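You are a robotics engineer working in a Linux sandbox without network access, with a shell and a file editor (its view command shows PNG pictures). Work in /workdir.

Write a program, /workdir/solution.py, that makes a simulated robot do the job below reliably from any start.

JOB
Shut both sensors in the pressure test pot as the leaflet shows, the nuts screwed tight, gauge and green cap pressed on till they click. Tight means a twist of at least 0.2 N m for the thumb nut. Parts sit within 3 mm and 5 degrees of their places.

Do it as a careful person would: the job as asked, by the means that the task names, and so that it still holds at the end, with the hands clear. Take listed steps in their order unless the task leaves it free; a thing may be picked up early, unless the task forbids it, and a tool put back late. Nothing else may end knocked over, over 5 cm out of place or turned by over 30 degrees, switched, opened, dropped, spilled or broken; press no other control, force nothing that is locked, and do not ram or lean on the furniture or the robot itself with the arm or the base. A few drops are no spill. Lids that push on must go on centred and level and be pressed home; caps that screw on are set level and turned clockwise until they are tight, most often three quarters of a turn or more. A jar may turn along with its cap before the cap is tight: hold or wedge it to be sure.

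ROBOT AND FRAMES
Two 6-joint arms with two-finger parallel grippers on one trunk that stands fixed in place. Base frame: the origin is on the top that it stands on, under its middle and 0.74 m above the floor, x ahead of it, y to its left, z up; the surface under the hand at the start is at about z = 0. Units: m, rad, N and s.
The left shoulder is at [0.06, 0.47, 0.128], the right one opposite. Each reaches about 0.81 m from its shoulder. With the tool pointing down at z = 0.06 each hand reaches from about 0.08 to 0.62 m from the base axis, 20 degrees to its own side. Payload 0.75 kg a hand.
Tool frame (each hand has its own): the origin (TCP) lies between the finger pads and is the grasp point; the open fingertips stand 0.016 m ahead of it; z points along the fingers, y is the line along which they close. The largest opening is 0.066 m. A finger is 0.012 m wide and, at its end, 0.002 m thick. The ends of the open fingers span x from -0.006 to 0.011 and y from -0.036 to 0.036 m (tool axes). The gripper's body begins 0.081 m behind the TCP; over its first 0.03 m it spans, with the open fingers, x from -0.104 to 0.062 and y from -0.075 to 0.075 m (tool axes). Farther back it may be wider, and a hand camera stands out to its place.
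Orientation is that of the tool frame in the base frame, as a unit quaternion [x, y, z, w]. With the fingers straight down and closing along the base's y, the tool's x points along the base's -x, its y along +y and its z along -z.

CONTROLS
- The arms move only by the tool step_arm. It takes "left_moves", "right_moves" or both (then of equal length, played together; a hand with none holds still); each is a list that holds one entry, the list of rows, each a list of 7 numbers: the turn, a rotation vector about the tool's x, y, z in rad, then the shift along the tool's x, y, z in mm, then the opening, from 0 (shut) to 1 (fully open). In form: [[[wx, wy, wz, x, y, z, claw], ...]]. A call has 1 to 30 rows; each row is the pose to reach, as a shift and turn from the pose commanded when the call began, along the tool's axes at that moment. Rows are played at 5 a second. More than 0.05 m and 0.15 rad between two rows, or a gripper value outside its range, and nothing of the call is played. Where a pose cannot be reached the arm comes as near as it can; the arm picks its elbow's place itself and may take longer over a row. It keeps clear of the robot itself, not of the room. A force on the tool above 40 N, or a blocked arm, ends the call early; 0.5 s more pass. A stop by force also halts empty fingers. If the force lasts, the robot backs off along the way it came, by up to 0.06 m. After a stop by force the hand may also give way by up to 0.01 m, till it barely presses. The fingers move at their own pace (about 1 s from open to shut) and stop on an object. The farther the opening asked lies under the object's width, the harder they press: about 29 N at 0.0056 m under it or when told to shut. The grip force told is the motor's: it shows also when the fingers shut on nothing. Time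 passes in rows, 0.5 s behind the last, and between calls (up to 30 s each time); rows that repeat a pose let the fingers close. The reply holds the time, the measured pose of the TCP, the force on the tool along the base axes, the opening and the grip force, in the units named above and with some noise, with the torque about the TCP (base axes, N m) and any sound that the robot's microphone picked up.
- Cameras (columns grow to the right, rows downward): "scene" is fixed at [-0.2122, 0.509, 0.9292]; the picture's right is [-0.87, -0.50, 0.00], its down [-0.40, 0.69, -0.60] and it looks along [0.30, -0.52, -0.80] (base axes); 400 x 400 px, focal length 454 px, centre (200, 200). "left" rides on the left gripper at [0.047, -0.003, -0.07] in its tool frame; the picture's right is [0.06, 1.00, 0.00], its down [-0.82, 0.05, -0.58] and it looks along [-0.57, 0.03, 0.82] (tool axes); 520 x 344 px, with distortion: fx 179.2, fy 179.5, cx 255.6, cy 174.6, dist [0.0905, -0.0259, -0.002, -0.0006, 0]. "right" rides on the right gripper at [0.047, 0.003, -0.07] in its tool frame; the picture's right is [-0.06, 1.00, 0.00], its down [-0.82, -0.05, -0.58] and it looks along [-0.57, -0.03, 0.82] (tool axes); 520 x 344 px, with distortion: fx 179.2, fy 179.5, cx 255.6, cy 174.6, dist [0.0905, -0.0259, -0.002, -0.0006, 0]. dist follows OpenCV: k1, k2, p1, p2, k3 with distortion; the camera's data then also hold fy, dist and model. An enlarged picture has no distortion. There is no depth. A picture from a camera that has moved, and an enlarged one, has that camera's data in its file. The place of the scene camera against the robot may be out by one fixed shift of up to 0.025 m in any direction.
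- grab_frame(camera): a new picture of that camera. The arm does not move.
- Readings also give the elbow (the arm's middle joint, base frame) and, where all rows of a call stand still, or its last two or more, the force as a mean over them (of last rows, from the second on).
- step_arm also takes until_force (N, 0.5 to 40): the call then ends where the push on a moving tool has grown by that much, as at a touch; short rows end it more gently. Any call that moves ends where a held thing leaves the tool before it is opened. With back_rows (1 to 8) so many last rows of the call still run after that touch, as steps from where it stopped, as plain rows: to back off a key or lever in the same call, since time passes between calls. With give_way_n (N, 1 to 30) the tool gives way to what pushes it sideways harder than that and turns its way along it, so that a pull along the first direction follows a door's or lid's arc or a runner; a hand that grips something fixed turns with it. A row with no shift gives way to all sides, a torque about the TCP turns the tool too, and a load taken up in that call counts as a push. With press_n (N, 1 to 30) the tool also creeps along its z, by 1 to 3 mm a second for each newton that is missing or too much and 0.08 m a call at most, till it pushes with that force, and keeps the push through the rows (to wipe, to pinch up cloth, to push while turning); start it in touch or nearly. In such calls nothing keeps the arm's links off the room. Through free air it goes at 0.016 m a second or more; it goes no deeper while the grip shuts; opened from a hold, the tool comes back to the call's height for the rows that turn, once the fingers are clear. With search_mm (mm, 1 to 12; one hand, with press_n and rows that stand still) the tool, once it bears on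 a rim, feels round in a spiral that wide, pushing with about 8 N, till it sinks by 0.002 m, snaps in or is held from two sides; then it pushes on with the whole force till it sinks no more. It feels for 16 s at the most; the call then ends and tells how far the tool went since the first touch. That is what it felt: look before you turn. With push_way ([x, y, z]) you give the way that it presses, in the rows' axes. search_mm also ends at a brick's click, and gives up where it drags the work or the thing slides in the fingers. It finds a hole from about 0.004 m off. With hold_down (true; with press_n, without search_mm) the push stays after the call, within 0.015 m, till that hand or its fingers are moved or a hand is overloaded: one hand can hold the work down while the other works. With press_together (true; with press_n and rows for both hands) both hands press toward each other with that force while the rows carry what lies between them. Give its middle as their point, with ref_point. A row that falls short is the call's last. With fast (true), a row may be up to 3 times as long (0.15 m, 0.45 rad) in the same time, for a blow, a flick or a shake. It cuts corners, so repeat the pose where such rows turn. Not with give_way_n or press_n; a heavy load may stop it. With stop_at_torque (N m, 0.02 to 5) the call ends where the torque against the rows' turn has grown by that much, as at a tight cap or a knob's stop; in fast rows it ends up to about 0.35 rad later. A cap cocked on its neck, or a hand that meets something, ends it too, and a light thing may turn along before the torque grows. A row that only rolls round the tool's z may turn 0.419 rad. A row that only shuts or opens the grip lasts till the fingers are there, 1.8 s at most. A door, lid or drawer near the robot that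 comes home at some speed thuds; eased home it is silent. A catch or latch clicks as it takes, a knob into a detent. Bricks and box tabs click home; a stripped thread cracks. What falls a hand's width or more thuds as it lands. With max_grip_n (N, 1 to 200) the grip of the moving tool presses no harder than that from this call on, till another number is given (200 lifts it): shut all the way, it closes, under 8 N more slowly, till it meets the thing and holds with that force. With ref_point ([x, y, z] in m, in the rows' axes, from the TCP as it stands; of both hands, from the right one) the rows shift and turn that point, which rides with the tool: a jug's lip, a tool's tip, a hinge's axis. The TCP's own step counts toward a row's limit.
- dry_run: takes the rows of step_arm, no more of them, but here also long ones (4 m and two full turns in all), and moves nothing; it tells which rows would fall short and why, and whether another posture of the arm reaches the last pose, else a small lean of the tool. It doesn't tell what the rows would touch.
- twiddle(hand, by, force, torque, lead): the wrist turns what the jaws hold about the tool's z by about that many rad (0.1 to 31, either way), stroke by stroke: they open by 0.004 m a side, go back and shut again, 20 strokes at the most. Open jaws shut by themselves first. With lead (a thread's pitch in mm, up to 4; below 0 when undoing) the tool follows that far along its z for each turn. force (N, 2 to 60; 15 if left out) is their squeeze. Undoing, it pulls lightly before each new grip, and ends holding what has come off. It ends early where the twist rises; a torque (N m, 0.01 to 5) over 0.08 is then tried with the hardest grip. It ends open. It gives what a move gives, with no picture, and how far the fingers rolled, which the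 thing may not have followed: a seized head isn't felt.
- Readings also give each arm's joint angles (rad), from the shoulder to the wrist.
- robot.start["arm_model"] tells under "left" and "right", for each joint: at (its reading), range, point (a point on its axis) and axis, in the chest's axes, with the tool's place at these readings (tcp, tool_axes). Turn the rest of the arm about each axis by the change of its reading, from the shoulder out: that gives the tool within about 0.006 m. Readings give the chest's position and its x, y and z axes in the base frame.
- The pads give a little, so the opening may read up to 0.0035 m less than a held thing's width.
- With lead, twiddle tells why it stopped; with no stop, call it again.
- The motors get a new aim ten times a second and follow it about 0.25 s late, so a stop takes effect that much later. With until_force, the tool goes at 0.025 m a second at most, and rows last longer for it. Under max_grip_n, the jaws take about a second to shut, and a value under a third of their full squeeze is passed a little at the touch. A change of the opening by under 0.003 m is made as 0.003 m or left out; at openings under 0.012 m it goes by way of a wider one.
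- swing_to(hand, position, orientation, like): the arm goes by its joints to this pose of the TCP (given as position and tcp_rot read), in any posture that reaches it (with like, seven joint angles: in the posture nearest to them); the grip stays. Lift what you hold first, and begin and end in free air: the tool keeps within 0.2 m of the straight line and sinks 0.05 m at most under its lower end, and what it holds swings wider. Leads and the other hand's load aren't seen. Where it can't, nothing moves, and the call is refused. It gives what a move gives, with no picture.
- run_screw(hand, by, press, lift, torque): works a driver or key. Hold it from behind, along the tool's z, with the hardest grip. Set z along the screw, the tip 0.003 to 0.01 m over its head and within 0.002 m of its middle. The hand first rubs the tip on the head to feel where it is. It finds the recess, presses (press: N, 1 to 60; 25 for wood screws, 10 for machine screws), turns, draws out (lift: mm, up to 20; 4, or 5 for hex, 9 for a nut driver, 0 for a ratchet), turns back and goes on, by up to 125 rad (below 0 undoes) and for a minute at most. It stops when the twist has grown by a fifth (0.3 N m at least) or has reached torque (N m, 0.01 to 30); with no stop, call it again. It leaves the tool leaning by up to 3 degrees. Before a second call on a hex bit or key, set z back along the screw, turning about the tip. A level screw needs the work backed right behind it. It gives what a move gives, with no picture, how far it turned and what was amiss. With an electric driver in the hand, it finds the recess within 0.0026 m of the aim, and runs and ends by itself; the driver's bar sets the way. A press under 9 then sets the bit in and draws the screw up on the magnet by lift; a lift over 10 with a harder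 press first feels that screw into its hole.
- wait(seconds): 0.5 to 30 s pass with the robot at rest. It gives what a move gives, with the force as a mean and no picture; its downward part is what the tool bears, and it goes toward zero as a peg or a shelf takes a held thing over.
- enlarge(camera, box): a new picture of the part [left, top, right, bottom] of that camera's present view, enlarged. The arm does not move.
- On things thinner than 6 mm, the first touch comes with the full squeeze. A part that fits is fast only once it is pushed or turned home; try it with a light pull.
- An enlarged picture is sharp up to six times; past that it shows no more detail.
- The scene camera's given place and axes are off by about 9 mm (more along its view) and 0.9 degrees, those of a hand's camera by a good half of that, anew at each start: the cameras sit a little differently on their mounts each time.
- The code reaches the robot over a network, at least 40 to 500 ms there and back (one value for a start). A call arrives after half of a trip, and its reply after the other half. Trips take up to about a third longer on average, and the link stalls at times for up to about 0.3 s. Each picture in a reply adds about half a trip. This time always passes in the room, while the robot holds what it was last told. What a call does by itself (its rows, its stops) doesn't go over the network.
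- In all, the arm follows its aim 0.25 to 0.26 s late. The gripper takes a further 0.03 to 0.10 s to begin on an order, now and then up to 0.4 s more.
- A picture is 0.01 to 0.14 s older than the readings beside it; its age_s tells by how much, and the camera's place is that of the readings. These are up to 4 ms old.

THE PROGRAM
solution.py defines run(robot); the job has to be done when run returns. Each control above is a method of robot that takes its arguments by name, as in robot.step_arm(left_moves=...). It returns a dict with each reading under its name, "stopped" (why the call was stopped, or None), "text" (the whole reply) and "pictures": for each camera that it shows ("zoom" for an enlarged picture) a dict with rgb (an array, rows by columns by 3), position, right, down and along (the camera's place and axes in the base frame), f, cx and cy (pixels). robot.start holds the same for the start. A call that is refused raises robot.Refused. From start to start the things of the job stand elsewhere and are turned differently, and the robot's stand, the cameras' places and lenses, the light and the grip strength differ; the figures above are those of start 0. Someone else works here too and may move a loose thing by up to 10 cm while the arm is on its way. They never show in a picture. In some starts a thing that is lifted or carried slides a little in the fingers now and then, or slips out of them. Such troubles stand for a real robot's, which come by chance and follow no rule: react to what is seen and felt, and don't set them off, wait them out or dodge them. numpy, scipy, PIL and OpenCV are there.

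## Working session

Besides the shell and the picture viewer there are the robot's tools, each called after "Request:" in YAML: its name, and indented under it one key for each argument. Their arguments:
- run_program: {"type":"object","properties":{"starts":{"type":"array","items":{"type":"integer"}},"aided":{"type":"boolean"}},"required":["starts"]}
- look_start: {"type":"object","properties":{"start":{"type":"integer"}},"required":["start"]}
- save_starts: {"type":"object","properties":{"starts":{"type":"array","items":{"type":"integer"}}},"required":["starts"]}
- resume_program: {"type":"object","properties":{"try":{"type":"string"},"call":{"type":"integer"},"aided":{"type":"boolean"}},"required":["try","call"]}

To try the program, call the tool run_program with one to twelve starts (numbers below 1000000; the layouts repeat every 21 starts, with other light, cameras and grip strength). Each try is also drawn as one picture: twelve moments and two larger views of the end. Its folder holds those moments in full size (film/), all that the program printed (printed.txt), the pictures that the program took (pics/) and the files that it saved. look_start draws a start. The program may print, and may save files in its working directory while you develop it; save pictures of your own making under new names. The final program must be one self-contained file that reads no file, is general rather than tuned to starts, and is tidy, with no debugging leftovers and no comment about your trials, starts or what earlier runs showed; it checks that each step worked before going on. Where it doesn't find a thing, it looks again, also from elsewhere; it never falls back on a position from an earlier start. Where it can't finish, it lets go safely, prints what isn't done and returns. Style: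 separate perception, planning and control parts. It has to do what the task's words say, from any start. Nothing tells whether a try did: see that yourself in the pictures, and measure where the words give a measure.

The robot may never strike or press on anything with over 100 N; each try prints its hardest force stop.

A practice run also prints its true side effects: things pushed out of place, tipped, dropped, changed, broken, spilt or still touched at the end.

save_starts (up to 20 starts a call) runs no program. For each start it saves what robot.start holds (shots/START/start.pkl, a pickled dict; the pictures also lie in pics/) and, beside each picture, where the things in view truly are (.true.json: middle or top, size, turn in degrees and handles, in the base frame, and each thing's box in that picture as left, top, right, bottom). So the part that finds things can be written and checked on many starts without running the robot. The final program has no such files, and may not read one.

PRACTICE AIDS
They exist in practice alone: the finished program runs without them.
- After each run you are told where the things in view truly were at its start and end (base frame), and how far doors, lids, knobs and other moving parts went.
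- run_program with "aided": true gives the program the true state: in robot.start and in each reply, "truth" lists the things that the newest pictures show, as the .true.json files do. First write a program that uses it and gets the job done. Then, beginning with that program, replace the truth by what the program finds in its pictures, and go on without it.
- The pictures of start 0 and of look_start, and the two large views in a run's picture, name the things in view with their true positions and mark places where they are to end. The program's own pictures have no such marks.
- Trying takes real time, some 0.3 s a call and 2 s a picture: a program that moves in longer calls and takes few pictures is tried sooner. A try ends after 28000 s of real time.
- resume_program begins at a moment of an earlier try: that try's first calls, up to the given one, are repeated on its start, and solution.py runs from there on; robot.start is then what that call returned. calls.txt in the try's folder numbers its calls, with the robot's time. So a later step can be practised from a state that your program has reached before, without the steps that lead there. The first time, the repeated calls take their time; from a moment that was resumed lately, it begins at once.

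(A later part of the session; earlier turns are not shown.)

Request:
run_program:
  starts: [36,33,25,32]
  aided: true

```text
start 36: the program ran to its end; ended at 1473 s after 786 calls; force stops 0; side effects: none; picture: runs/047_start36/film.png
truly, at the start (base frame, m): test pot base middle [0.161, 0.018, 0.065], turned -93.0 degrees; lower seal middle [0.058, 0.204, 0.012], turned -81.0 degrees; sensor cradle middle [0.043, 0.329, 0.01], turned -68.0 degrees; finished sensor middle [0.077, -0.162, 0.038], turned -58.0 degrees; finished sensor middle [0.106, -0.145, 0.038], turned -58.0 degrees; clear barrel middle [0.213, 0.346, 0.045], turned -81.0 degrees; upper seal middle [0.252, 0.181, 0.004], turned -104.0 degrees; pot lid middle [0.296, -0.19, 0.018], turned -92.0 degrees; thumb nut middle [0.024, -0.308, 0.008], turned -82.0 degrees; thumb nut middle [0.124, -0.322, 0.008], turned -60.0 degrees; thumb nut middle [0.237, -0.362, 0.008], turned -60.0 degrees; pressure gauge middle [0.131, -0.218, 0.027], turned -58.0 degrees; inlet cap middle [0.068, -0.322, 0.007], turned -92.0 degrees; safety goggles middle [0.6, 0.54, 0.037], turned -76.0 degrees; box of wood screws middle [0.64, -0.55, 0.026], turned -98.0 degrees; sensor holder middle [0.107, -0.179, 0.008], turned -58.0 degrees
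truly, at the end (base frame, m): test pot base middle [0.188, 0.022, 0.065], turned -88.0 degrees; lower seal middle [0.203, 0.022, 0.017], turned -92.0 degrees; sensor cradle middle [0.203, 0.022, 0.036], turned 92.0 degrees; finished sensor middle [0.192, 0.023, 0.067], turned -89.0 degrees; finished sensor middle [0.213, 0.023, 0.067], turned -89.0 degrees; clear barrel middle [0.203, 0.023, 0.065], turned -76.0 degrees; pot lid middle [0.204, 0.023, 0.125], turned -89.0 degrees; thumb nut middle [0.265, 0.024, 0.128], turned -138.0 degrees; thumb nut middle [0.174, -0.032, 0.128], turned -172.0 degrees; thumb nut middle [0.171, 0.075, 0.128], turned -165.0 degrees; pressure gauge middle [0.204, 0.023, 0.153], turned -35.0 degrees; inlet cap middle [0.112, 0.02, 0.031], turned -54.0 degrees; safety goggles middle [0.6, 0.54, 0.037], turned -76.0 degrees; box of wood screws middle [0.64, -0.55, 0.026], turned -98.0 degrees; sensor holder middle [0.107, -0.179, 0.008], turned -58.0 degrees
[274] Trouble: the lid is not where it was
[786] The pot is shut.

start 33: the program ran to its end; ended at 1335 s after 747 calls; force stops 0; side effects: none; picture: runs/047_start33/film.png
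truly, at the start (base frame, m): test pot base middle [0.169, -0.006, 0.065], turned 84.0 degrees; lower seal middle [0.27, -0.204, 0.012], turned 95.0 degrees; sensor cradle middle [0.23, -0.368, 0.01], turned 98.0 degrees; finished sensor middle [0.284, 0.172, 0.038], turned 101.0 degrees; finished sensor middle [0.251, 0.165, 0.038], turned 101.0 degrees; clear barrel middle [0.089, -0.306, 0.045], turned 68.0 degrees; upper seal middle [0.063, -0.183, 0.004], turned 100.0 degrees; pot lid middle [0.099, 0.208, 0.018], turned 103.0 degrees; thumb nut middle [0.129, 0.369, 0.008], turned 74.0 degrees; thumb nut middle [0.082, 0.338, 0.008], turned 100.0 degrees; thumb nut middle [-0.029, 0.258, 0.008], turned 109.0 degrees; pressure gauge middle [0.252, 0.243, 0.027], turned 101.0 degrees; inlet cap middle [0.246, 0.345, 0.007], turned 80.0 degrees; seal rest middle [0.27, -0.204, 0.005], turned 95.0 degrees; sensor holder middle [0.261, 0.198, 0.008], turned 101.0 degrees
truly, at the end (base frame, m): test pot base middle [0.176, -0.004, 0.065], turned 83.0 degrees; lower seal middle [0.161, -0.003, 0.017], turned 98.0 degrees; sensor cradle middle [0.161, -0.002, 0.036], turned -96.0 degrees; finished sensor middle [0.172, -0.004, 0.067], turned 84.0 degrees; finished sensor middle [0.151, -0.001, 0.067], turned 84.0 degrees; clear barrel middle [0.162, -0.003, 0.065], turned 84.0 degrees; pot lid middle [0.162, -0.003, 0.125], turned 83.0 degrees; thumb nut middle [0.198, 0.047, 0.128], turned 91.0 degrees; thumb nut middle [0.186, -0.06, 0.128], turned -143.0 degrees; thumb nut middle [0.1, 0.005, 0.128], turned -9.0 degrees; pressure gauge middle [0.162, -0.003, 0.153], turned 101.0 degrees; inlet cap middle [0.252, -0.013, 0.031], turned 36.0 degrees; seal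 rest middle [0.27, -0.203, 0.005], turned 96.0 degrees; sensor holder middle [0.262, 0.198, 0.008], turned 102.0 degrees
[485] Trouble: the nut 3 is not in its place
[747] The pot is shut.

start 25: the program ran to its end; ended at 1647 s after 807 calls; force stops 0; side effects: none; picture: runs/047_start25/film.png
truly, at the start (base frame, m): test pot base middle [0.244, -0.001, 0.065], turned -84.0 degrees; lower seal middle [0.045, 0.173, 0.012], turned -80.0 degrees; sensor cradle middle [0.098, 0.344, 0.01], turned -86.0 degrees; finished sensor middle [0.034, -0.183, 0.038], turned -86.0 degrees; finished sensor middle [0.068, -0.18, 0.038], turned -86.0 degrees; clear barrel middle [0.249, 0.328, 0.045], turned -112.0 degrees; upper seal middle [0.274, 0.182, 0.004], turned -84.0 degrees; pot lid middle [0.207, -0.22, 0.018], turned -89.0 degrees; thumb nut middle [0.129, -0.368, 0.008], turned -107.0 degrees; thumb nut middle [0.209, -0.334, 0.008], turned -97.0 degrees; thumb nut middle [0.283, -0.345, 0.008], turned -101.0 degrees; pressure gauge middle [0.056, -0.257, 0.027], turned -86.0 degrees; safety goggles middle [0.6, 0.54, 0.037], turned -76.0 degrees; box of wood screws middle [0.64, -0.55, 0.026], turned -98.0 degrees; leaflet middle [0.492, -0.08, 0.133], turned -83.0 degrees
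truly, at the end (base frame, m): test pot base middle [0.244, 0.003, 0.065], turned -83.0 degrees; lower seal middle [0.259, 0.005, 0.017], turned -72.0 degrees; sensor cradle middle [0.259, 0.005, 0.036], turned -84.0 degrees; finished sensor middle [0.249, 0.004, 0.067], turned -84.0 degrees; finished sensor middle [0.268, 0.006, 0.067], turned -84.0 degrees; clear barrel middle [0.258, 0.005, 0.065], turned -104.0 degrees; pot lid middle [0.259, 0.006, 0.125], turned -84.0 degrees; thumb nut middle [0.234, -0.052, 0.128], turned 161.0 degrees; thumb nut middle [0.32, 0.012, 0.128], turned 76.0 degrees; thumb nut middle [0.222, 0.055, 0.128], turned -154.0 degrees; pressure gauge middle [0.259, 0.006, 0.153], turned -79.0 degrees; inlet cap middle [0.168, -0.006, 0.031], turned 14.0 degrees; safety goggles middle [0.6, 0.54, 0.037], turned -76.0 degrees; box of wood screws middle [0.64, -0.55, 0.026], turned -98.0 degrees; leaflet middle [0.492, -0.08, 0.133], turned -83.0 degrees
[291] Trouble: the nut 1 is not where it was
[807] The pot is shut.

start 32: the program ran to its end; ended at 1498 s after 759 calls; force stops 0; side effects: tp cap is still touched; picture: runs/047_start32/film.png
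truly, at the start (base frame, m): test pot base middle [0.167, -0.001, 0.065], turned -94.0 degrees; lower seal middle [0.065, 0.175, 0.012], turned -86.0 degrees; sensor cradle middle [0.08, 0.334, 0.01], turned -79.0 degrees; finished sensor middle [0.09, -0.149, 0.038], turned -119.0 degrees; finished sensor middle [0.12, -0.165, 0.038], turned -119.0 degrees; clear barrel middle [0.214, 0.304, 0.045], turned -93.0 degrees; upper seal middle [0.246, 0.171, 0.004], turned -84.0 degrees; pot lid middle [0.296, -0.209, 0.018], turned -91.0 degrees; thumb nut middle [0.126, -0.303, 0.008], turned -126.0 degrees; thumb nut middle [0.185, -0.352, 0.008], turned -84.0 degrees; thumb nut middle [0.127, -0.369, 0.008], turned -88.0 degrees; pressure gauge middle [0.069, -0.224, 0.027], turned -119.0 degrees; inlet cap middle [0.012, -0.308, 0.007], turned -97.0 degrees; safety goggles middle [0.6, 0.54, 0.037], turned -76.0 degrees; sensor holder middle [0.091, -0.183, 0.008], turned -119.0 degrees; box of wood screws middle [0.64, -0.55, 0.026], turned -98.0 degrees
truly, at the end (base frame, m): test pot base middle [0.189, 0.0, 0.065], turned -97.0 degrees; lower seal middle [0.203, -0.002, 0.017], turned -60.0 degrees; clear barrel middle [0.204, -0.002, 0.065], turned -115.0 degrees; pot lid middle [0.204, -0.002, 0.125], turned -98.0 degrees; thumb nut middle [0.18, 0.055, 0.128], turned 139.0 degrees; thumb nut middle [0.166, -0.052, 0.128], turned -175.0 degrees; thumb nut middle [0.265, -0.01, 0.128], turned -13.0 degrees; pressure gauge middle [0.204, -0.002, 0.153], turned -117.0 degrees; inlet cap middle [0.111, 0.009, 0.058], turned -63.0 degrees; seal rest middle [0.065, 0.175, 0.005], turned -85.0 degrees; sensor holder middle [0.091, -0.184, 0.008], turned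 -119.0 degrees; leaflet middle [0.516, -0.046, 0.133], turned -93.0 degrees
[503] STOPPED stopped in row 8 (right hand): the held thing left the tool; the commanded pose is now the measured one
[506] Trouble: the fingers missed the nut 3
[730] Trouble: the cap is not seen over the pot
[736] Trouble: the cap is not seen over the pot
[742] Trouble: the cap is not seen over the pot
[748] Trouble: the cap is not seen over the pot
[754] Trouble: the cap is not seen over the pot
[754] Giving up: Trouble('all tries with the cap have failed')
[759] Trouble: the right hand has no clear way
[759] Not done: 1 steps from press on the cap
```

```bash
cd /workdir; ls; wc -l src/*.py; grep -v '\]   look\|votes\|stock\|CHECKP\|errors\|\]    left\|\]    right\|stroke' runs/047_start32/log.txt | tail -60
```

```text
calls.py
dev.py
dev_head.py
dev_tail.py
e10.py
e11.py
e12.py
e6.py
e7.py
e8.py
e9.py
ed.py
kin_005_start0.pkl
kin_005_start1.pkl
lab.py
m.sh
mk.sh
mont.py
moved.py
old
p1.py
p2.py
p3.py
pics
rp.py
runs
shots
sim.py
solution.py
src
start0
t1.py
t10.py
t11.py
t12.py
t13.py
t14.py
t15.py
t16.py
t17.py
t18.py
t19.py
t2.py
t20.py
t21.py
t22.py
t23.py
t24.py
t3.py
t30.py
t31.py
t32.py
t33.py
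t34.py
t4.py
t40.py
t41.py
t42.py
t43.py
t44.py
t45.py
t46.py
t47.py
t48.py
t5.py
t6.py
t7.py
t8.py
t9.py
v
x.py
xlib.py
   310 src/a_geometry.py
    98 src/b_parts.py
   504 src/c_perception.py
   270 src/d_finder.py
   304 src/e_planning.py
   213 src/f_control.py
   507 src/g_job.py
  2206 total
[611|1207s] DONE? nut 2 [0.07 0.18 0.25] tilt 1.1 yaw -15.0 truth {'centre': [0.18, 0.056, 0.129], 'yaw': -159.0, 'tilt': 0, 'foot_top_z': [0.121, 0.136]}
[611|1207s] ===== tighten nut 3
[637|1264s] DONE? nut 3 [0.45 0.14 0.09] tilt 0.6 yaw 90.0 truth {'centre': [0.166, -0.051, 0.128], 'yaw': -139.0, 'tilt': 0, 'foot_top_z': [0.121, 0.136]}
[637|1264s] ===== tighten nut 1
[650|1287s] DONE? nut 1 [ 0.05  0.4  -0.32] tilt 0.3 yaw -15.0 truth {'centre': [0.265, -0.01, 0.128], 'yaw': -13.0, 'tilt': 0, 'foot_top_z': [0.121, 0.136]}
[650|1287s] ===== tighten nut 2
[666|1321s] DONE? nut 2 [0.23 0.02 0.23] tilt 1.2 yaw -15.0 truth {'centre': [0.18, 0.055, 0.128], 'yaw': 139.0, 'tilt': 0, 'foot_top_z': [0.121, 0.136]}
[666|1321s] ===== tighten nut 3
[681|1355s] DONE? nut 3 [0.5  0.18 0.07] tilt 0.6 yaw 90.0 truth {'centre': [0.166, -0.052, 0.128], 'yaw': -175.0, 'tilt': 0, 'foot_top_z': [0.121, 0.136]}
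[681|1355s] ===== press on the gauge
[681|1355s] pick gauge right at [  61.34 -229.74   42.89] lean 15 to [202.21  -4.24 132.33]
[693|1377s] held: width 48.8 vs plan [1.43 0.06 0.08 0.26 0.83 1.04]
[696|1383s] inspect gauge [ 2.02 -0.85 34.67] tilt 0.44 change [ 0.16  0.18  0.   -1.04 -0.85  0.36]
[701|1390s] inspect gauge [ 0.49  0.14 17.73] tilt 0.10 change [ 0.03  0.16 -0.04 -0.55 -0.49 -0.07]
[703|1396s]   peck gauge [-0.12  0.62  6.54] F [0.4, 5.9, 1.6]
[706|1398s] inspect gauge [0.16 0.17 1.23] tilt 0.07 change [-0.08  0.18  0.   -0.57 -0.68 -0.32]
[707|1401s]   push 8 [array([-0.22,  0.23,  0.72])] miss [0.45 0.07 0.72] 0.62 deg F [1.8, 5.6, 18.7] 
[708|1402s] HEARD snap
[708|1402s]   push 13 [array([-0.31,  0.5 , -0.64])] miss [ 0.93  0.04 -0.64] 1.21 deg F [6.2, 11.3, 20.3] snap
[709|1404s]   push 12 [array([-0.3 ,  0.4 , -0.64])] miss [ 0.83  0.04 -0.64] 1.24 deg F [4.4, 7.0, 16.6] snap
[710|1405s] release gauge [-0.33  0.52 -0.53] F [2.1, 4.7, -0.7]
[714|1409s] DONE? gauge [ 0.15  0.36 -0.36] tilt 0.6 yaw 105.0 truth {'centre': [0.204, -0.002, 0.153], 'yaw': -117.0, 'tilt': 0, 'foot_top_z': [0.132, 0.175]}
[714|1409s] ===== press on the cap
[714|1409s] pick cap right at [   6.8  -304.41   19.48] lean 20 to [111.84   7.29  24.3 ]
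[726|1436s] held: width 12.4 vs plan [ 0.98 -0.49  0.11  0.63 -0.63 -0.93]
[730|1449s] inspect cap [-0.31 -0.99 23.65] tilt 0.20 change [ 0.07  0.02 -0.02 -0.36 -0.52 -1.13]
[730|1449s] Trouble: the cap is not seen over the pot
[730|1449s] recover cap believed [110.71   7.8   47.96] right truth [([0.112, 0.01, 0.057], 1)]
[736|1455s] inspect cap [ 1.39 -1.03 24.68] tilt 0.09 change [ 0.14  0.06 -0.02 -0.68  0.12 -0.07]
[736|1455s] Trouble: the cap is not seen over the pot
[736|1455s] recover cap believed [110.4    6.12  48.99] right truth [([0.112, 0.008, 0.058], 2)]
[742|1461s] inspect cap [ 1.55 -1.14 25.27] tilt 0.12 change [ 0.09 -0.04 -0.01 -0.69  0.03  0.21]
[742|1461s] Trouble: the cap is not seen over the pot
[742|1461s] recover cap believed [110.24   5.96  49.58] right truth [([0.112, 0.008, 0.059], 2)]
[748|1467s] inspect cap [-0.93 -1.81 24.57] tilt 0.29 change [ 0.34 -0.03  0.03 -0.31  0.78 -0.4 ]
[748|1467s] Trouble: the cap is not seen over the pot
[748|1467s] recover cap believed [109.86   8.51  48.88] right truth [([0.111, 0.011, 0.059], 2)]
[754|1473s] inspect cap [-0.81 -1.27 24.35] tilt 0.21 change [ 0.21 -0.08 -0.   -0.19  0.34 -0.31]
[754|1473s] Trouble: the cap is not seen over the pot
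[754|1473s] DONE? cap [-0.81 -1.27 24.35] tilt 0.2 yaw 130.1 truth {'centre': [0.112, 0.01, 0.058], 'yaw': -63.0, 'tilt': 2, 'foot_top_z': [0.051, 0.066]}
[754|1473s] Giving up: Trouble('all tries with the cap have failed')
[754|1473s] Traceback (most recent call last):
  File "solution.py", line 2353, in full
    try: job.do()
         ~~~~~~^^
  File "solution.py", line 1728, in do
    self.attempt(*self.steps[0][1:])
    ~~~~~~~~~~~~^^^^^^^^^^^^^^^^^^^^
  File "solution.py", line 2236, in <lambda>
    setattr(cls,name,lambda self,*a,**k: fn(orig,self,*a,**k))
                                         ~~^^^^^^^^^^^^^^^^^^
  File "solution.py", line 2312, in _
    try: orig(self,step,name)
         ~~~~^^^^^^^^^^^^^^^^
  File "solution.py", line 1739, in attempt
    raise Trouble('all tries with the %s have failed' % name)
<run_path>.Trouble: all tries with the cap have failed

[759|1498s] Trouble: the right hand has no clear way
[759|1498s] Not done: 1 steps from press on the cap
```

```bash
cd /workdir; cat src/g_job.py
```

```text
# ======================================================================
# The job: the leaflet's steps, each one checked before the next.
# ======================================================================

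class Job:
    TRIES = 5
    NUT_OPENING = 33.0
    TWIST = 0.33

    def __init__(self, robot):
        self.robot, self.belief = robot, Belief(robot.start)
        self.eyes = Eyes(robot, self.belief)
        self.arms = {}
        self.arms.update({hand: Arm(robot, self.belief, hand, self.arms) for hand in HANDS})
        self.homes = dict(self.belief.joints)
        self.finder, self.origins, self.places = None, {}, {}
        self.steps = [('make room round the base', self.make_room, 'base')]
        self.steps += [('put in the ' + name, self.place, name) for name in list(SEATS)[:7]]
        for name in NUTS:
            self.steps += [('put on ' + name, self.place, name), ('run down ' + name, self.run_down, name)]
        self.steps += [('tighten ' + name, self.tighten, name) for name in NUTS * 2]
        self.steps += [('press on the ' + name, self.place, name) for name in ('gauge', 'cap')]

    def do(self):
        self.survey()
        while self.steps:
            self.attempt(*self.steps[0][1:])
            self.steps.pop(0)

    def attempt(self, step, name):
        for tries in range(self.TRIES):
            try:
                if tries:
                    self.recover(name)
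                return step(name)
            except (Trouble, self.robot.Refused) as trouble:
                print('Trouble:', trouble)
        raise Trouble('all tries with the %s have failed' % name)

    # ---- looking

    def visit(self, hand, target, *choices, reserved=(), **more):
        """Moves a hand to where its camera sees the target; tells whether there is such a place."""
        q = Room(self.belief, hand, reserved=reserved).viewpoint(np.array(target, float), *choices, **more)
        if q is not None:
            self.arms[hand].go(q)
            self.arms[hand].set_opening(OPEN)
        return q is not None

    def survey(self):
        for hand, arm in self.arms.items():
            arm.anchor()
            self.eyes.measure_fingers(hand)
        self.finder, views = Finder(self.belief, self.eyes), []
        for hand, side in zip(HANDS, (1, -1)):
            for target, distance, elevation, swing in (((150, 230, 0), 340, 72, 0), ((200, 200, 0), 330, 60, -45),
                                                       ((120, 200, 0), 330, 80, 50), ((200, 0, 30), 330, 55, 0)):
                if self.visit(hand, np.multiply(target, (1, side, 1)), [distance, distance + 40], [elevation],
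                              turns=[side * swing]):
                    views.append(self.eyes.view(hand))
                    self.finder.take_stock(views[-1])
                    if len(views) % 2 == 0:
                        self.finder.review(views)
        views.append(self.eyes.view('scene'))
        self.finder.take_stock(views[-1], [])
        self.finder.place_leaflet(views)
        self.eyes.denied.clear()
        self.search(STOCK)
        self.belief.clutter.append((self.belief.where('lower seal'), SEAL_REST))

    def search(self, names, near=(150, 0)):
        """Looks over the table, beginning near a spot, until each of these parts has been seen twice."""
        belief = self.belief
        spots = sorted(itertools.product((20, 160, 300), (-400, -260, -110, 110, 260, 400)),
                       key=lambda spot: length(np.subtract(spot, near)))
        for look in range(len(spots) + 8):
            missing = self.finder.missing(names)
            if not missing or not spots:
                break
            guessed = [name for name in missing if name in belief.parts]
            spot = belief.where(guessed[look % len(guessed)])[:2, 3] if guessed and look % 3 < 2 else spots.pop(0)
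            hand = min(HANDS[::1 if spot[1] > 0 else -1], key=lambda hand: len(belief.carried_by(hand)))
            turns = np.roll((0, 35, -35, 70, -70), -look)
            if self.visit(hand, (*spot, 0), (270, 310, 360), (85, 75, 62), turns=turns):
                self.finder.take_stock(self.eyes.view(hand), names)
        lost = [name for name in names if name not in belief.parts]
        if lost:
            raise Trouble('the %s is not to be found' % ', '.join(lost))

    def make_way(self, worker, work=()):
        """Parks the other hand where it sees the pot from the side and is clear of the worker at these poses."""
        belief, hand = self.belief, other_than(worker)
        postures = [q for q in (belief.joints_for(worker, T) for T in work) if q is not None]
        reserved = [body for q in postures for body in belief.arm_bodies(worker, q)]
        if not self.visit(hand, apply(belief.where('base'), (0, 0, 70)), (300, 340, 400, 470), (33, 42, 55),
                          reserved=reserved):
            self.arms[hand].go(self.homes[hand])

    def sees(self, *names, first=HANDS[0]):
        """Looks with both hands' cameras and tells whether they show these parts."""
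        return set(names) <= self.eyes.look(first, *names) | self.eyes.look(other_than(first), *names)

    def loose_parts(self):
        return [name for name in STOCK if name in self.belief.parts and self.belief.parents[name] is None]

    # ---- taking a part

    def refind(self, name):
        """Makes sure of this part, and of the loose parts that pictures have denied."""
        doubtful = [other for other in self.loose_parts() if other in self.eyes.denied]
        for other in doubtful:
            self.finder.distrust(other)
        self.search(sorted({name, *doubtful}, key=STOCK.index), self.belief.where(name)[:2, 3])

    def make_room(self, name):
        """Draws the empty base by a rod away from the robot's mast, if no hand would fit in at the inlet."""
        belief = self.belief
        self.refind(name)
        T = belief.where(name)
        short = min(35.0, 126 - length(apply(T, INLET)[:2]))
        place = pose(short * unit(T[:3, 3] * (1, 1, 0))) @ T
        plan = plan_transfer(belief, name, place, ON_TABLE) if short > 8 and has_room(belief, name, place, 10) else None
        if plan is None:
            return
        arm = self.grip(name, plan, ON_TABLE)
        belief.attach(name, None)
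        drawn = place @ inverse(T)
        arm.glide(drawn @ arm.tool, 2.0, free=False)
        arm.relax()
        self.release(arm, name, drawn @ self.origins[name], None)
        if not self.sees(name, first=arm.hand):
            raise Trouble('the %s is not where it was drawn' % name)

    def fetch(self, name):
        """Picks the part up with the hand that can place it; if none can, it is first set down where one can."""
        belief, seat = self.belief, SEATS[name]
        self.refind(name)
        place = belief.where('base') @ seat.place
        for daring in (0.0, 3.0, 7.0):
            plan = plan_transfer(belief, name, place, seat, daring=daring)
            if plan is None and kind_of(name) not in IN_HOLDER:
                relay = plan_relay(belief, name, place, seat, daring)
                if relay is not None:
                    self.set_aside(self.pick(name, relay, ON_TABLE), name)
                    plan = plan_transfer(belief, name, place, seat)
            if plan is not None:
                self.places[name] = seat.place @ inverse(place) @ plan[2]
                return self.pick(name, plan, seat)
        raise Trouble('no hand can bring the %s to its place' % name)

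    def grip(self, name, plan, seat):
        """Shuts the fingers on a part as planned, and gives the arm that holds it."""
        belief, handling, (hand, grasp, place) = self.belief, HANDLING[kind_of(name)], plan
        arm = self.arms[hand]
        self.make_way(hand, [shift(z=height) @ T @ grasp for T, heights in (
            (belief.where(name), (0, 60)), (place, (0, seat.rise))) for height in heights])
        way = way_back(arm.chain, belief.where(name) @ grasp)
        arm.go(arm.joints_for(pose(handling.headroom * way) @ belief.where(name) @ grasp, afresh=True))
        arm.set_opening(handling.opening)
        for height in (26, 0):
            if name not in self.eyes.look(hand, name):
                raise Trouble('the %s is not where it was' % name)
            T = pose(height * way) @ belief.where(name) @ grasp
            arm.glide(pose(8 * way) @ T)
            arm.settle(T, 1.0 if height == 0 else 3.0, way)
        arm.set_opening(0.0, max_grip_n=200)
        if not -4.5 < arm.width - handling.width < 2.5:
            raise Trouble('the fingers missed the %s' % name)
        self.origins[name] = belief.where(name)
        belief.attach(name, hand)
        aside = apply(belief.mean[name] @ grasp, FINGERTIP)[1]
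        belief.mean[name] = shift(y=-aside) @ belief.mean[name]
        belief.loosen(name, spread(2, 0.7))
        return arm

    def pick(self, name, plan, seat):
        arm = self.grip(name, plan, seat)
        for step in way_out(self.belief, name):
            arm.glide(pose(step) @ arm.tool, min(10.0, length(step) / 3))
        if not self.holds(arm, name):
            raise Trouble('the %s is not in the hand' % name)
        return arm

    def holds(self, arm, name):
        return arm.width > max(1.0, HANDLING[kind_of(name)].width - 5) and name in self.eyes.look(arm.hand, name)

    # ---- placing a part

    def aim(self, name, place, height):
        """The tool's pose with the held part this high over its place."""
        return self.belief.where('base') @ shift(z=height) @ place @ inverse(self.belief.mean[name])

    def offset(self, name):
        """Where the part is against its place."""
        return self.belief.between('base', name)[:3, 3] - SEATS[name].place[:3, 3]

    def inspect(self, arm, name):
        """Measures the held part against the pot."""
        self.belief.loosen(name, spread(0.3, 0.15))
        if not self.sees(name, 'base', first=arm.hand):
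            raise Trouble('the %s is not seen over the pot' % name)

    def place(self, name):
        """Brings a part from where it is to its place in the pot."""
        seat = SEATS[name]
        if self.is_lodged(name):
            self.tamp(name)
        if self.is_seated(name) and not seat.clicks:
            return
        if self.belief.parents[name] not in HANDS:
            self.fetch(name)
        arm = self.arms[self.belief.parents[name]]
        place = self.carry_over(arm, name)
        arm.settle(self.aim(name, place, self.offset(name)[2]), 1.5)
        arm.glide(self.aim(name, place, seat.rim + (12 if name == 'lower seal' else 7)), 7.0)
        if name == 'lower seal':
            self.hook_on(arm, name, place)
        else:
            self.insert(arm, name, place)
        if seat.clicks:
            self.press_home(arm, name, place)
        self.release(arm, name, shift(z=seat.rest) @ place)
        if not self.sees(name, 'base', first=arm.hand):
            raise Trouble('the %s is not seen in its place' % name)
        if self.is_lodged(name):
            self.tamp(name)
        if not self.is_seated(name):
            raise Trouble('the %s is not in its place' % name)

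    def carry_over(self, arm, name):
        """Carries the held part over its place, minding how it has slid in the fingers. Gives its pose to be."""
        belief, seat = self.belief, SEATS[name]
        for there in (False, True):
            planned = belief.where('base') @ self.places.setdefault(name, seat.place)
            place = plan_placing(belief, name, planned, seat)
            if place is None and kind_of(name) not in IN_HOLDER:
                self.set_aside(arm, name)
                raise Trouble('the %s has to be gripped anew' % name)
            turned = place is not None and not np.allclose(place, planned)
            if turned:
                self.places[name] = inverse(belief.where('base')) @ place
                self.make_way(arm.hand, [self.aim(name, self.places[name], height) for height in (0, seat.rise)])
            if turned or not there:
                arm.go(arm.joints_for(self.aim(name, self.places[name], seat.rise), afresh=True))
                self.inspect(arm, name)
        return self.places[name]

    def set_aside(self, arm, name):
        """Sets the held part down outside the pot: on a free spot of the table, or else where it was taken."""
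        belief, seat = self.belief, SEATS[name]
        place = None if kind_of(name) in IN_HOLDER else plan_parking(
            belief, name, belief.where('base') @ seat.place, seat)
        place = self.origins[name] if place is None else place
        self.make_way(arm.hand, [shift(z=height) @ place @ inverse(belief.mean[name]) for height in (0, 60)])
        arm.go(arm.joints_for(shift(z=30) @ place @ inverse(belief.mean[name]), afresh=True))
        if not self.holds(arm, name):
            raise Trouble('the %s is not in the hand' % name)
        T = place @ inverse(belief.mean[name])
        arm.glide(shift(z=12) @ T, 5.0)
        arm.settle(shift(z=5) @ T, 2.0)
        arm.glide(T, 2.0, free=False)
        self.release(arm, name, place, None)
        self.eyes.look(arm.hand, name)

    def is_seated(self, name):
        if name not in self.belief.parts or self.belief.parents[name] != 'base':
            return False
        offset, tilt = self.offset(name), tilt_of(self.belief.between('base', name))
        tilt_allowed = 3.0 if name in ('lower seal', 'barrel', 'lid') else 4.5 if name != 'cap' else 8.0
        return length(offset[:2]) < 2.5 and offset[2] < SEATS[name].rest + 2.5 and tilt < tilt_allowed * DEG

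    def is_lodged(self, name):
        """Whether a seal sits askew on its seat."""
        return ('seal' in name and name in self.belief.parts and self.belief.parents[name] == 'base'
                and not self.is_seated(name) and length(self.offset(name)[:2]) < 4.5 and self.offset(name)[2] < 10.5)

    def tamp(self, name):
        """Presses a lodged seal down with the shut fingertips."""
        belief, seat = self.belief, SEATS[name]
        plan = plan_tamping(belief, name)
        if plan is None:
            raise Trouble('no hand can press the %s down' % name)
        arm, spot = self.arms[plan[0]], plan[1]
        self.make_way(arm.hand, [belief.where('base') @ shift(z=height) @ spot for height in (0, seat.rise)])
        arm.go(arm.joints_for(belief.where('base') @ shift(z=seat.rise) @ spot, afresh=True))
        arm.set_opening(0.0, max_grip_n=15)
        self.sees('base', first=arm.hand)
        arm.glide(belief.where('base') @ shift(z=28) @ spot, 7.0)
        self.sees('base', first=arm.hand)
        arm.settle(belief.where('base') @ shift(z=20) @ spot, 0.8)
        arm.glide(belief.where('base') @ spot, 2.5, free=False)
        arm.push(belief.where('base') @ spot, 6, FINGERTIP)
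        arm.relax()
        arm.glide(shift(z=40) @ arm.tool, free=False)
        belief.put(name, seat.place, spread(2, 1.5), 'base')
        if not self.sees(name, 'base', first=arm.hand):
            raise Trouble('the %s is not seen in its place' % name)

    def hook_on(self, arm, name, place):
        """A finger does not fit between ring and boss, so the far side is hooked on and the near side let fall."""
        drop, grasp = SEATS[name].drop, inverse(self.belief.mean[name])
        near = unit(apply(place @ grasp, FINGERTIP) * (1, 1, 0))
        hooked = place @ SEATS[name].tipping(grasp)
        arm.settle(self.aim(name, hooked, 23), 1.0)
        self.inspect(arm, name)
        arm.settle(self.aim(name, hooked, 21), 0.8)
        arm.glide(self.aim(name, hooked, drop + 3), 3.0, free=False)
        arm.glide(self.aim(name, pose(0.8 * near) @ hooked, drop), 2.0, free=False)

    def insert(self, arm, name, place):
        """Pecks in a widening spiral until the part goes past the rim of its seat, then lowers it without force."""
        seat, bias = SEATS[name], np.zeros(3)
        depth, levels = min(seat.rim - seat.drop, 3.5), [seat.rim]
        for peck in range(24):
            reach = 0.4 * np.sqrt(max(0, peck - 3))
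            aside = reach * compass(2.4 * peck)
            sought = pose(aside) @ place @ turn(z=reach / 150 * np.sin(1.7 * peck))
            if peck % 2 == 0:
                if peck:
                    arm.glide(shift(z=6) @ arm.tool, free=False)
                self.inspect(arm, name)
                arm.settle(self.aim(name, sought, seat.rim + 3), 1.0)
            arm.approach(self.aim(name, pose(bias) @ sought, seat.rim + 0.5), 4.0, free=False)
            offset = self.offset(name)
            if offset[2] < max(seat.rim, np.median(levels)) - 0.55 * depth:
                break
            levels.append(offset[2])
            bias -= 0.3 * (offset - aside) * (1, 1, 0)
        else:
            raise Trouble('the %s does not go in' % name)
        if self.offset(name)[2] > seat.drop + 1:
            arm.glide(self.aim(name, sought, seat.drop - 0.5), 3.0, free=False)
        self.inspect(arm, name)
        if self.offset(name)[2] > seat.drop + 2.5:
            raise Trouble('the %s is not down' % name)

    def press_home(self, arm, name, place):
        """Presses harder and harder, easing off in between, until the part clicks."""
        arm.heard = ''
        for force in (8, 13, 17, 20, 8, 22, 8, 24):
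            clicked = 'snap' in arm.heard or 'click' in arm.heard
            arm.push(self.aim(name, place, max(0.0, self.offset(name)[2] - 2)), 12 if clicked else force,
                     self.belief.mean[name][:3, 3])
            if clicked:
                break
        arm.relax()
        if 'snap' not in arm.heard and 'click' not in arm.heard:
            raise Trouble('the %s did not click' % name)

    def release(self, arm, name, place, parent='base'):
        arm.set_opening(HANDLING[kind_of(name)].loose)
        self.belief.put(name, place, spread(2, 1.5) if parent else spread((0.2, 0.2, 3), (3, 3, 0.4)), parent)
        arm.glide(shift(z=HANDLING[kind_of(name)].headroom - 15) @ arm.tool, free=False)

    # ---- screwing the nuts down

    def gap_under(self, name):
        return self.belief.between('lid', name)[2, 3] - LID_TOP

    def on_nut(self, hand, name, roll=None):
        """The tool's pose upright on the nut, with the wrist at this roll."""
        belief = self.belief
        T = pose(belief.where(name)[:3, 3], belief.where('base')[:3, :3]) @ shift(z=4.5 + FINGERTIP[2]) @ DOWN
        if roll is None:
            return T
        q = belief.joints_for(hand, T)
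        if q is None:
            raise Trouble('the %s hand cannot reach the %s' % (hand, name))
        return belief.tool_at(hand, belief.chains[hand].rolled(q, roll))

    def take_station(self, name):
        """Brings the hand that can turn the nut farthest in one stroke over it. Gives its arm and that span."""
        belief = self.belief
        options = []
        for hand in HANDS:
            room = Room(belief, hand, ignore=(name, other_than(hand)))
            low, high, strain = room.sweep(self.on_nut(hand, name), self.NUT_OPENING, 35)
            if high - low > 0.8 and strain < np.inf:
                options.append((high - low - strain - length(belief.between(name, hand)[:2, 3]) / 250, hand, low, high))
        if not options:
            raise Trouble('no hand can turn the %s' % name)
        _, hand, low, high = max(options)
        arm = self.arms[hand]
        self.make_way(hand, [self.on_nut(hand, name, roll) for roll in np.linspace(low, high, 8)])
        arm.go(arm.joints_for(shift(z=35) @ self.on_nut(hand, name, low), afresh=True))
        arm.set_opening(self.NUT_OPENING)
        if not self.sees(name, 'base', first=hand):
            raise Trouble('the %s is not on its rod' % name)
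        arm.glide(shift(z=8) @ self.on_nut(hand, name, low))
        return arm, low, high

    def stroke(self, arm, name, low, angle, pace, **limits):
        """Winds the wrist back, grips the nut and turns it clockwise. Tells whether the twist stopped that."""
        belief = self.belief
        if arm.wound > low + 0.05:
            arm.roll(low - arm.wound)
        arm.settle(self.on_nut(arm.hand, name, low), 1.2)
        arm.opening = 0.0
        arm.roll(angle, pace, **limits)
        stop, turned, width = arm.stop, arm.wound - low, arm.width
        arm.set_opening(self.NUT_OPENING)
        if not 19 < width < 27:
            raise Trouble('the fingers missed the %s' % name)
        belief.mean[name] = shift(z=-min(turned / (2 * np.pi), max(0.0, self.gap_under(name)))) @ belief.mean[name]
        belief.loosen(name, spread(0.2, (0.1, 0.1, 0.2)))
        belief.loosen('base', spread((0, 0, 1), (1, 1, 0)))
        if 'base' not in self.eyes.look(other_than(arm.hand), 'base', name):
            self.eyes.look(arm.hand, 'base', name)
        return 'torque' in stop or 'twist' in stop

    def run_down(self, name):
        """Stops short of the lid: one nut that bears on it alone would lever it up."""
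        arm, low, high = self.take_station(name)
        for _ in range(int(50 / (high - low))):
            if self.gap_under(name) < 1.2:
                return arm.glide(shift(z=35) @ arm.tool, free=False)
            angle = min(high - low, 2 * np.pi * (self.gap_under(name) - 0.8))
            self.stroke(arm, name, low, angle, 0.41, stop_at_torque=0.15, max_grip_n=12)
        raise Trouble('the %s does not run down' % name)

    def tighten(self, name):
        arm, low, high = self.take_station(name)
        angle = min(high - low, 2.7)
        for _ in range(int(20 / angle)):
            stalled = self.stroke(arm, name, low, angle, 0.15, stop_at_torque=self.TWIST, max_grip_n=200)
            if stalled and self.gap_under(name) < 1.0:
                return arm.glide(shift(z=35) @ arm.tool, free=False)
        raise Trouble('the %s does not get tight' % name)

    # ---- when something has gone wrong

    def back_off(self, arm, name=None):
        """Lifts a hand straight out of the work; a part that it no longer holds is forgotten."""
        belief = self.belief
        arm.relax()
        for held in belief.carried_by(arm.hand):
            if not self.holds(arm, held):
                belief.attach(held, None)
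        if not belief.carried_by(arm.hand) and arm.opening < 1:
            arm.set_opening(HANDLING[kind_of(name)].loose if name else OPEN)
        for _ in range(8):
            if Room(belief, arm.hand).gaps(arm.joints, arm.width).min() > 10 and belief.where(arm.hand)[2, 3] > 60:
                break
            arm.glide(pose(25 * way_back(arm.chain, arm.tool)) @ arm.tool, free=False)

    def recover(self, name):
        """Gets the hands clear and finds out where the pot and the part are now."""
        belief = self.belief
        for arm in self.arms.values():
            self.back_off(arm, name)
        if name == 'base' or 'base' in self.eyes.denied:
            self.find_pot()
        if name == 'base' or name in belief.parts and belief.parents[name] in HANDS:
            return
        if name not in belief.parts or belief.parents[name] != 'base' or not self.beholds(name):
            belief.parts.pop(name, None)
            self.search([name], belief.where(name)[:2, 3])

    def beholds(self, name):
        """Whether a part of the pot is seen, from where the hands are or from elsewhere."""
        if self.sees(name, 'base'):
            return True
        for hand, elevation in itertools.product(HANDS, (70, 40)):
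            if not self.belief.carried_by(hand) and self.visit(
                    hand, self.belief.where(name)[:3, 3], (240, 290, 340), (elevation, elevation + 10)):
                if name in self.eyes.look(hand, name, 'base'):
                    return True
        return False

    def find_pot(self):
        """Seeks the pot anew if it is not where it was; what is in it goes along."""
        belief = self.belief
        if self.beholds('base'):
            return
        T = belief.where('base')
        contents = {name: belief.parts.pop(name) for name in belief.carried_by('base')}
        del belief.parts['base']
        try:
            self.search(['base'], T[:2, 3])
        finally:
            belief.parts.update(contents)
            if 'base' not in belief.parts:
                belief.put('base', T, spread((0.2, 0.2, 5), (8, 8, 0.4)))

    def retire(self):
        """Sets down what a hand still holds, and takes the hands away."""
        belief = self.belief
        for hand, arm in self.arms.items():
            try:
                self.back_off(arm)
                for name in belief.carried_by(hand):
                    self.set_aside(arm, name)
                arm.go(self.homes[hand])
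            except Exception as trouble:
                print('Trouble:', trouble)


def run(robot):
    job = Job(robot)
    try:
        job.do()
    except Exception as trouble:
        print('Giving up:', trouble)
    job.retire()
    print('Not done: ' + ', '.join(step[0] for step in job.steps) if job.steps else 'The pot is shut.')
```

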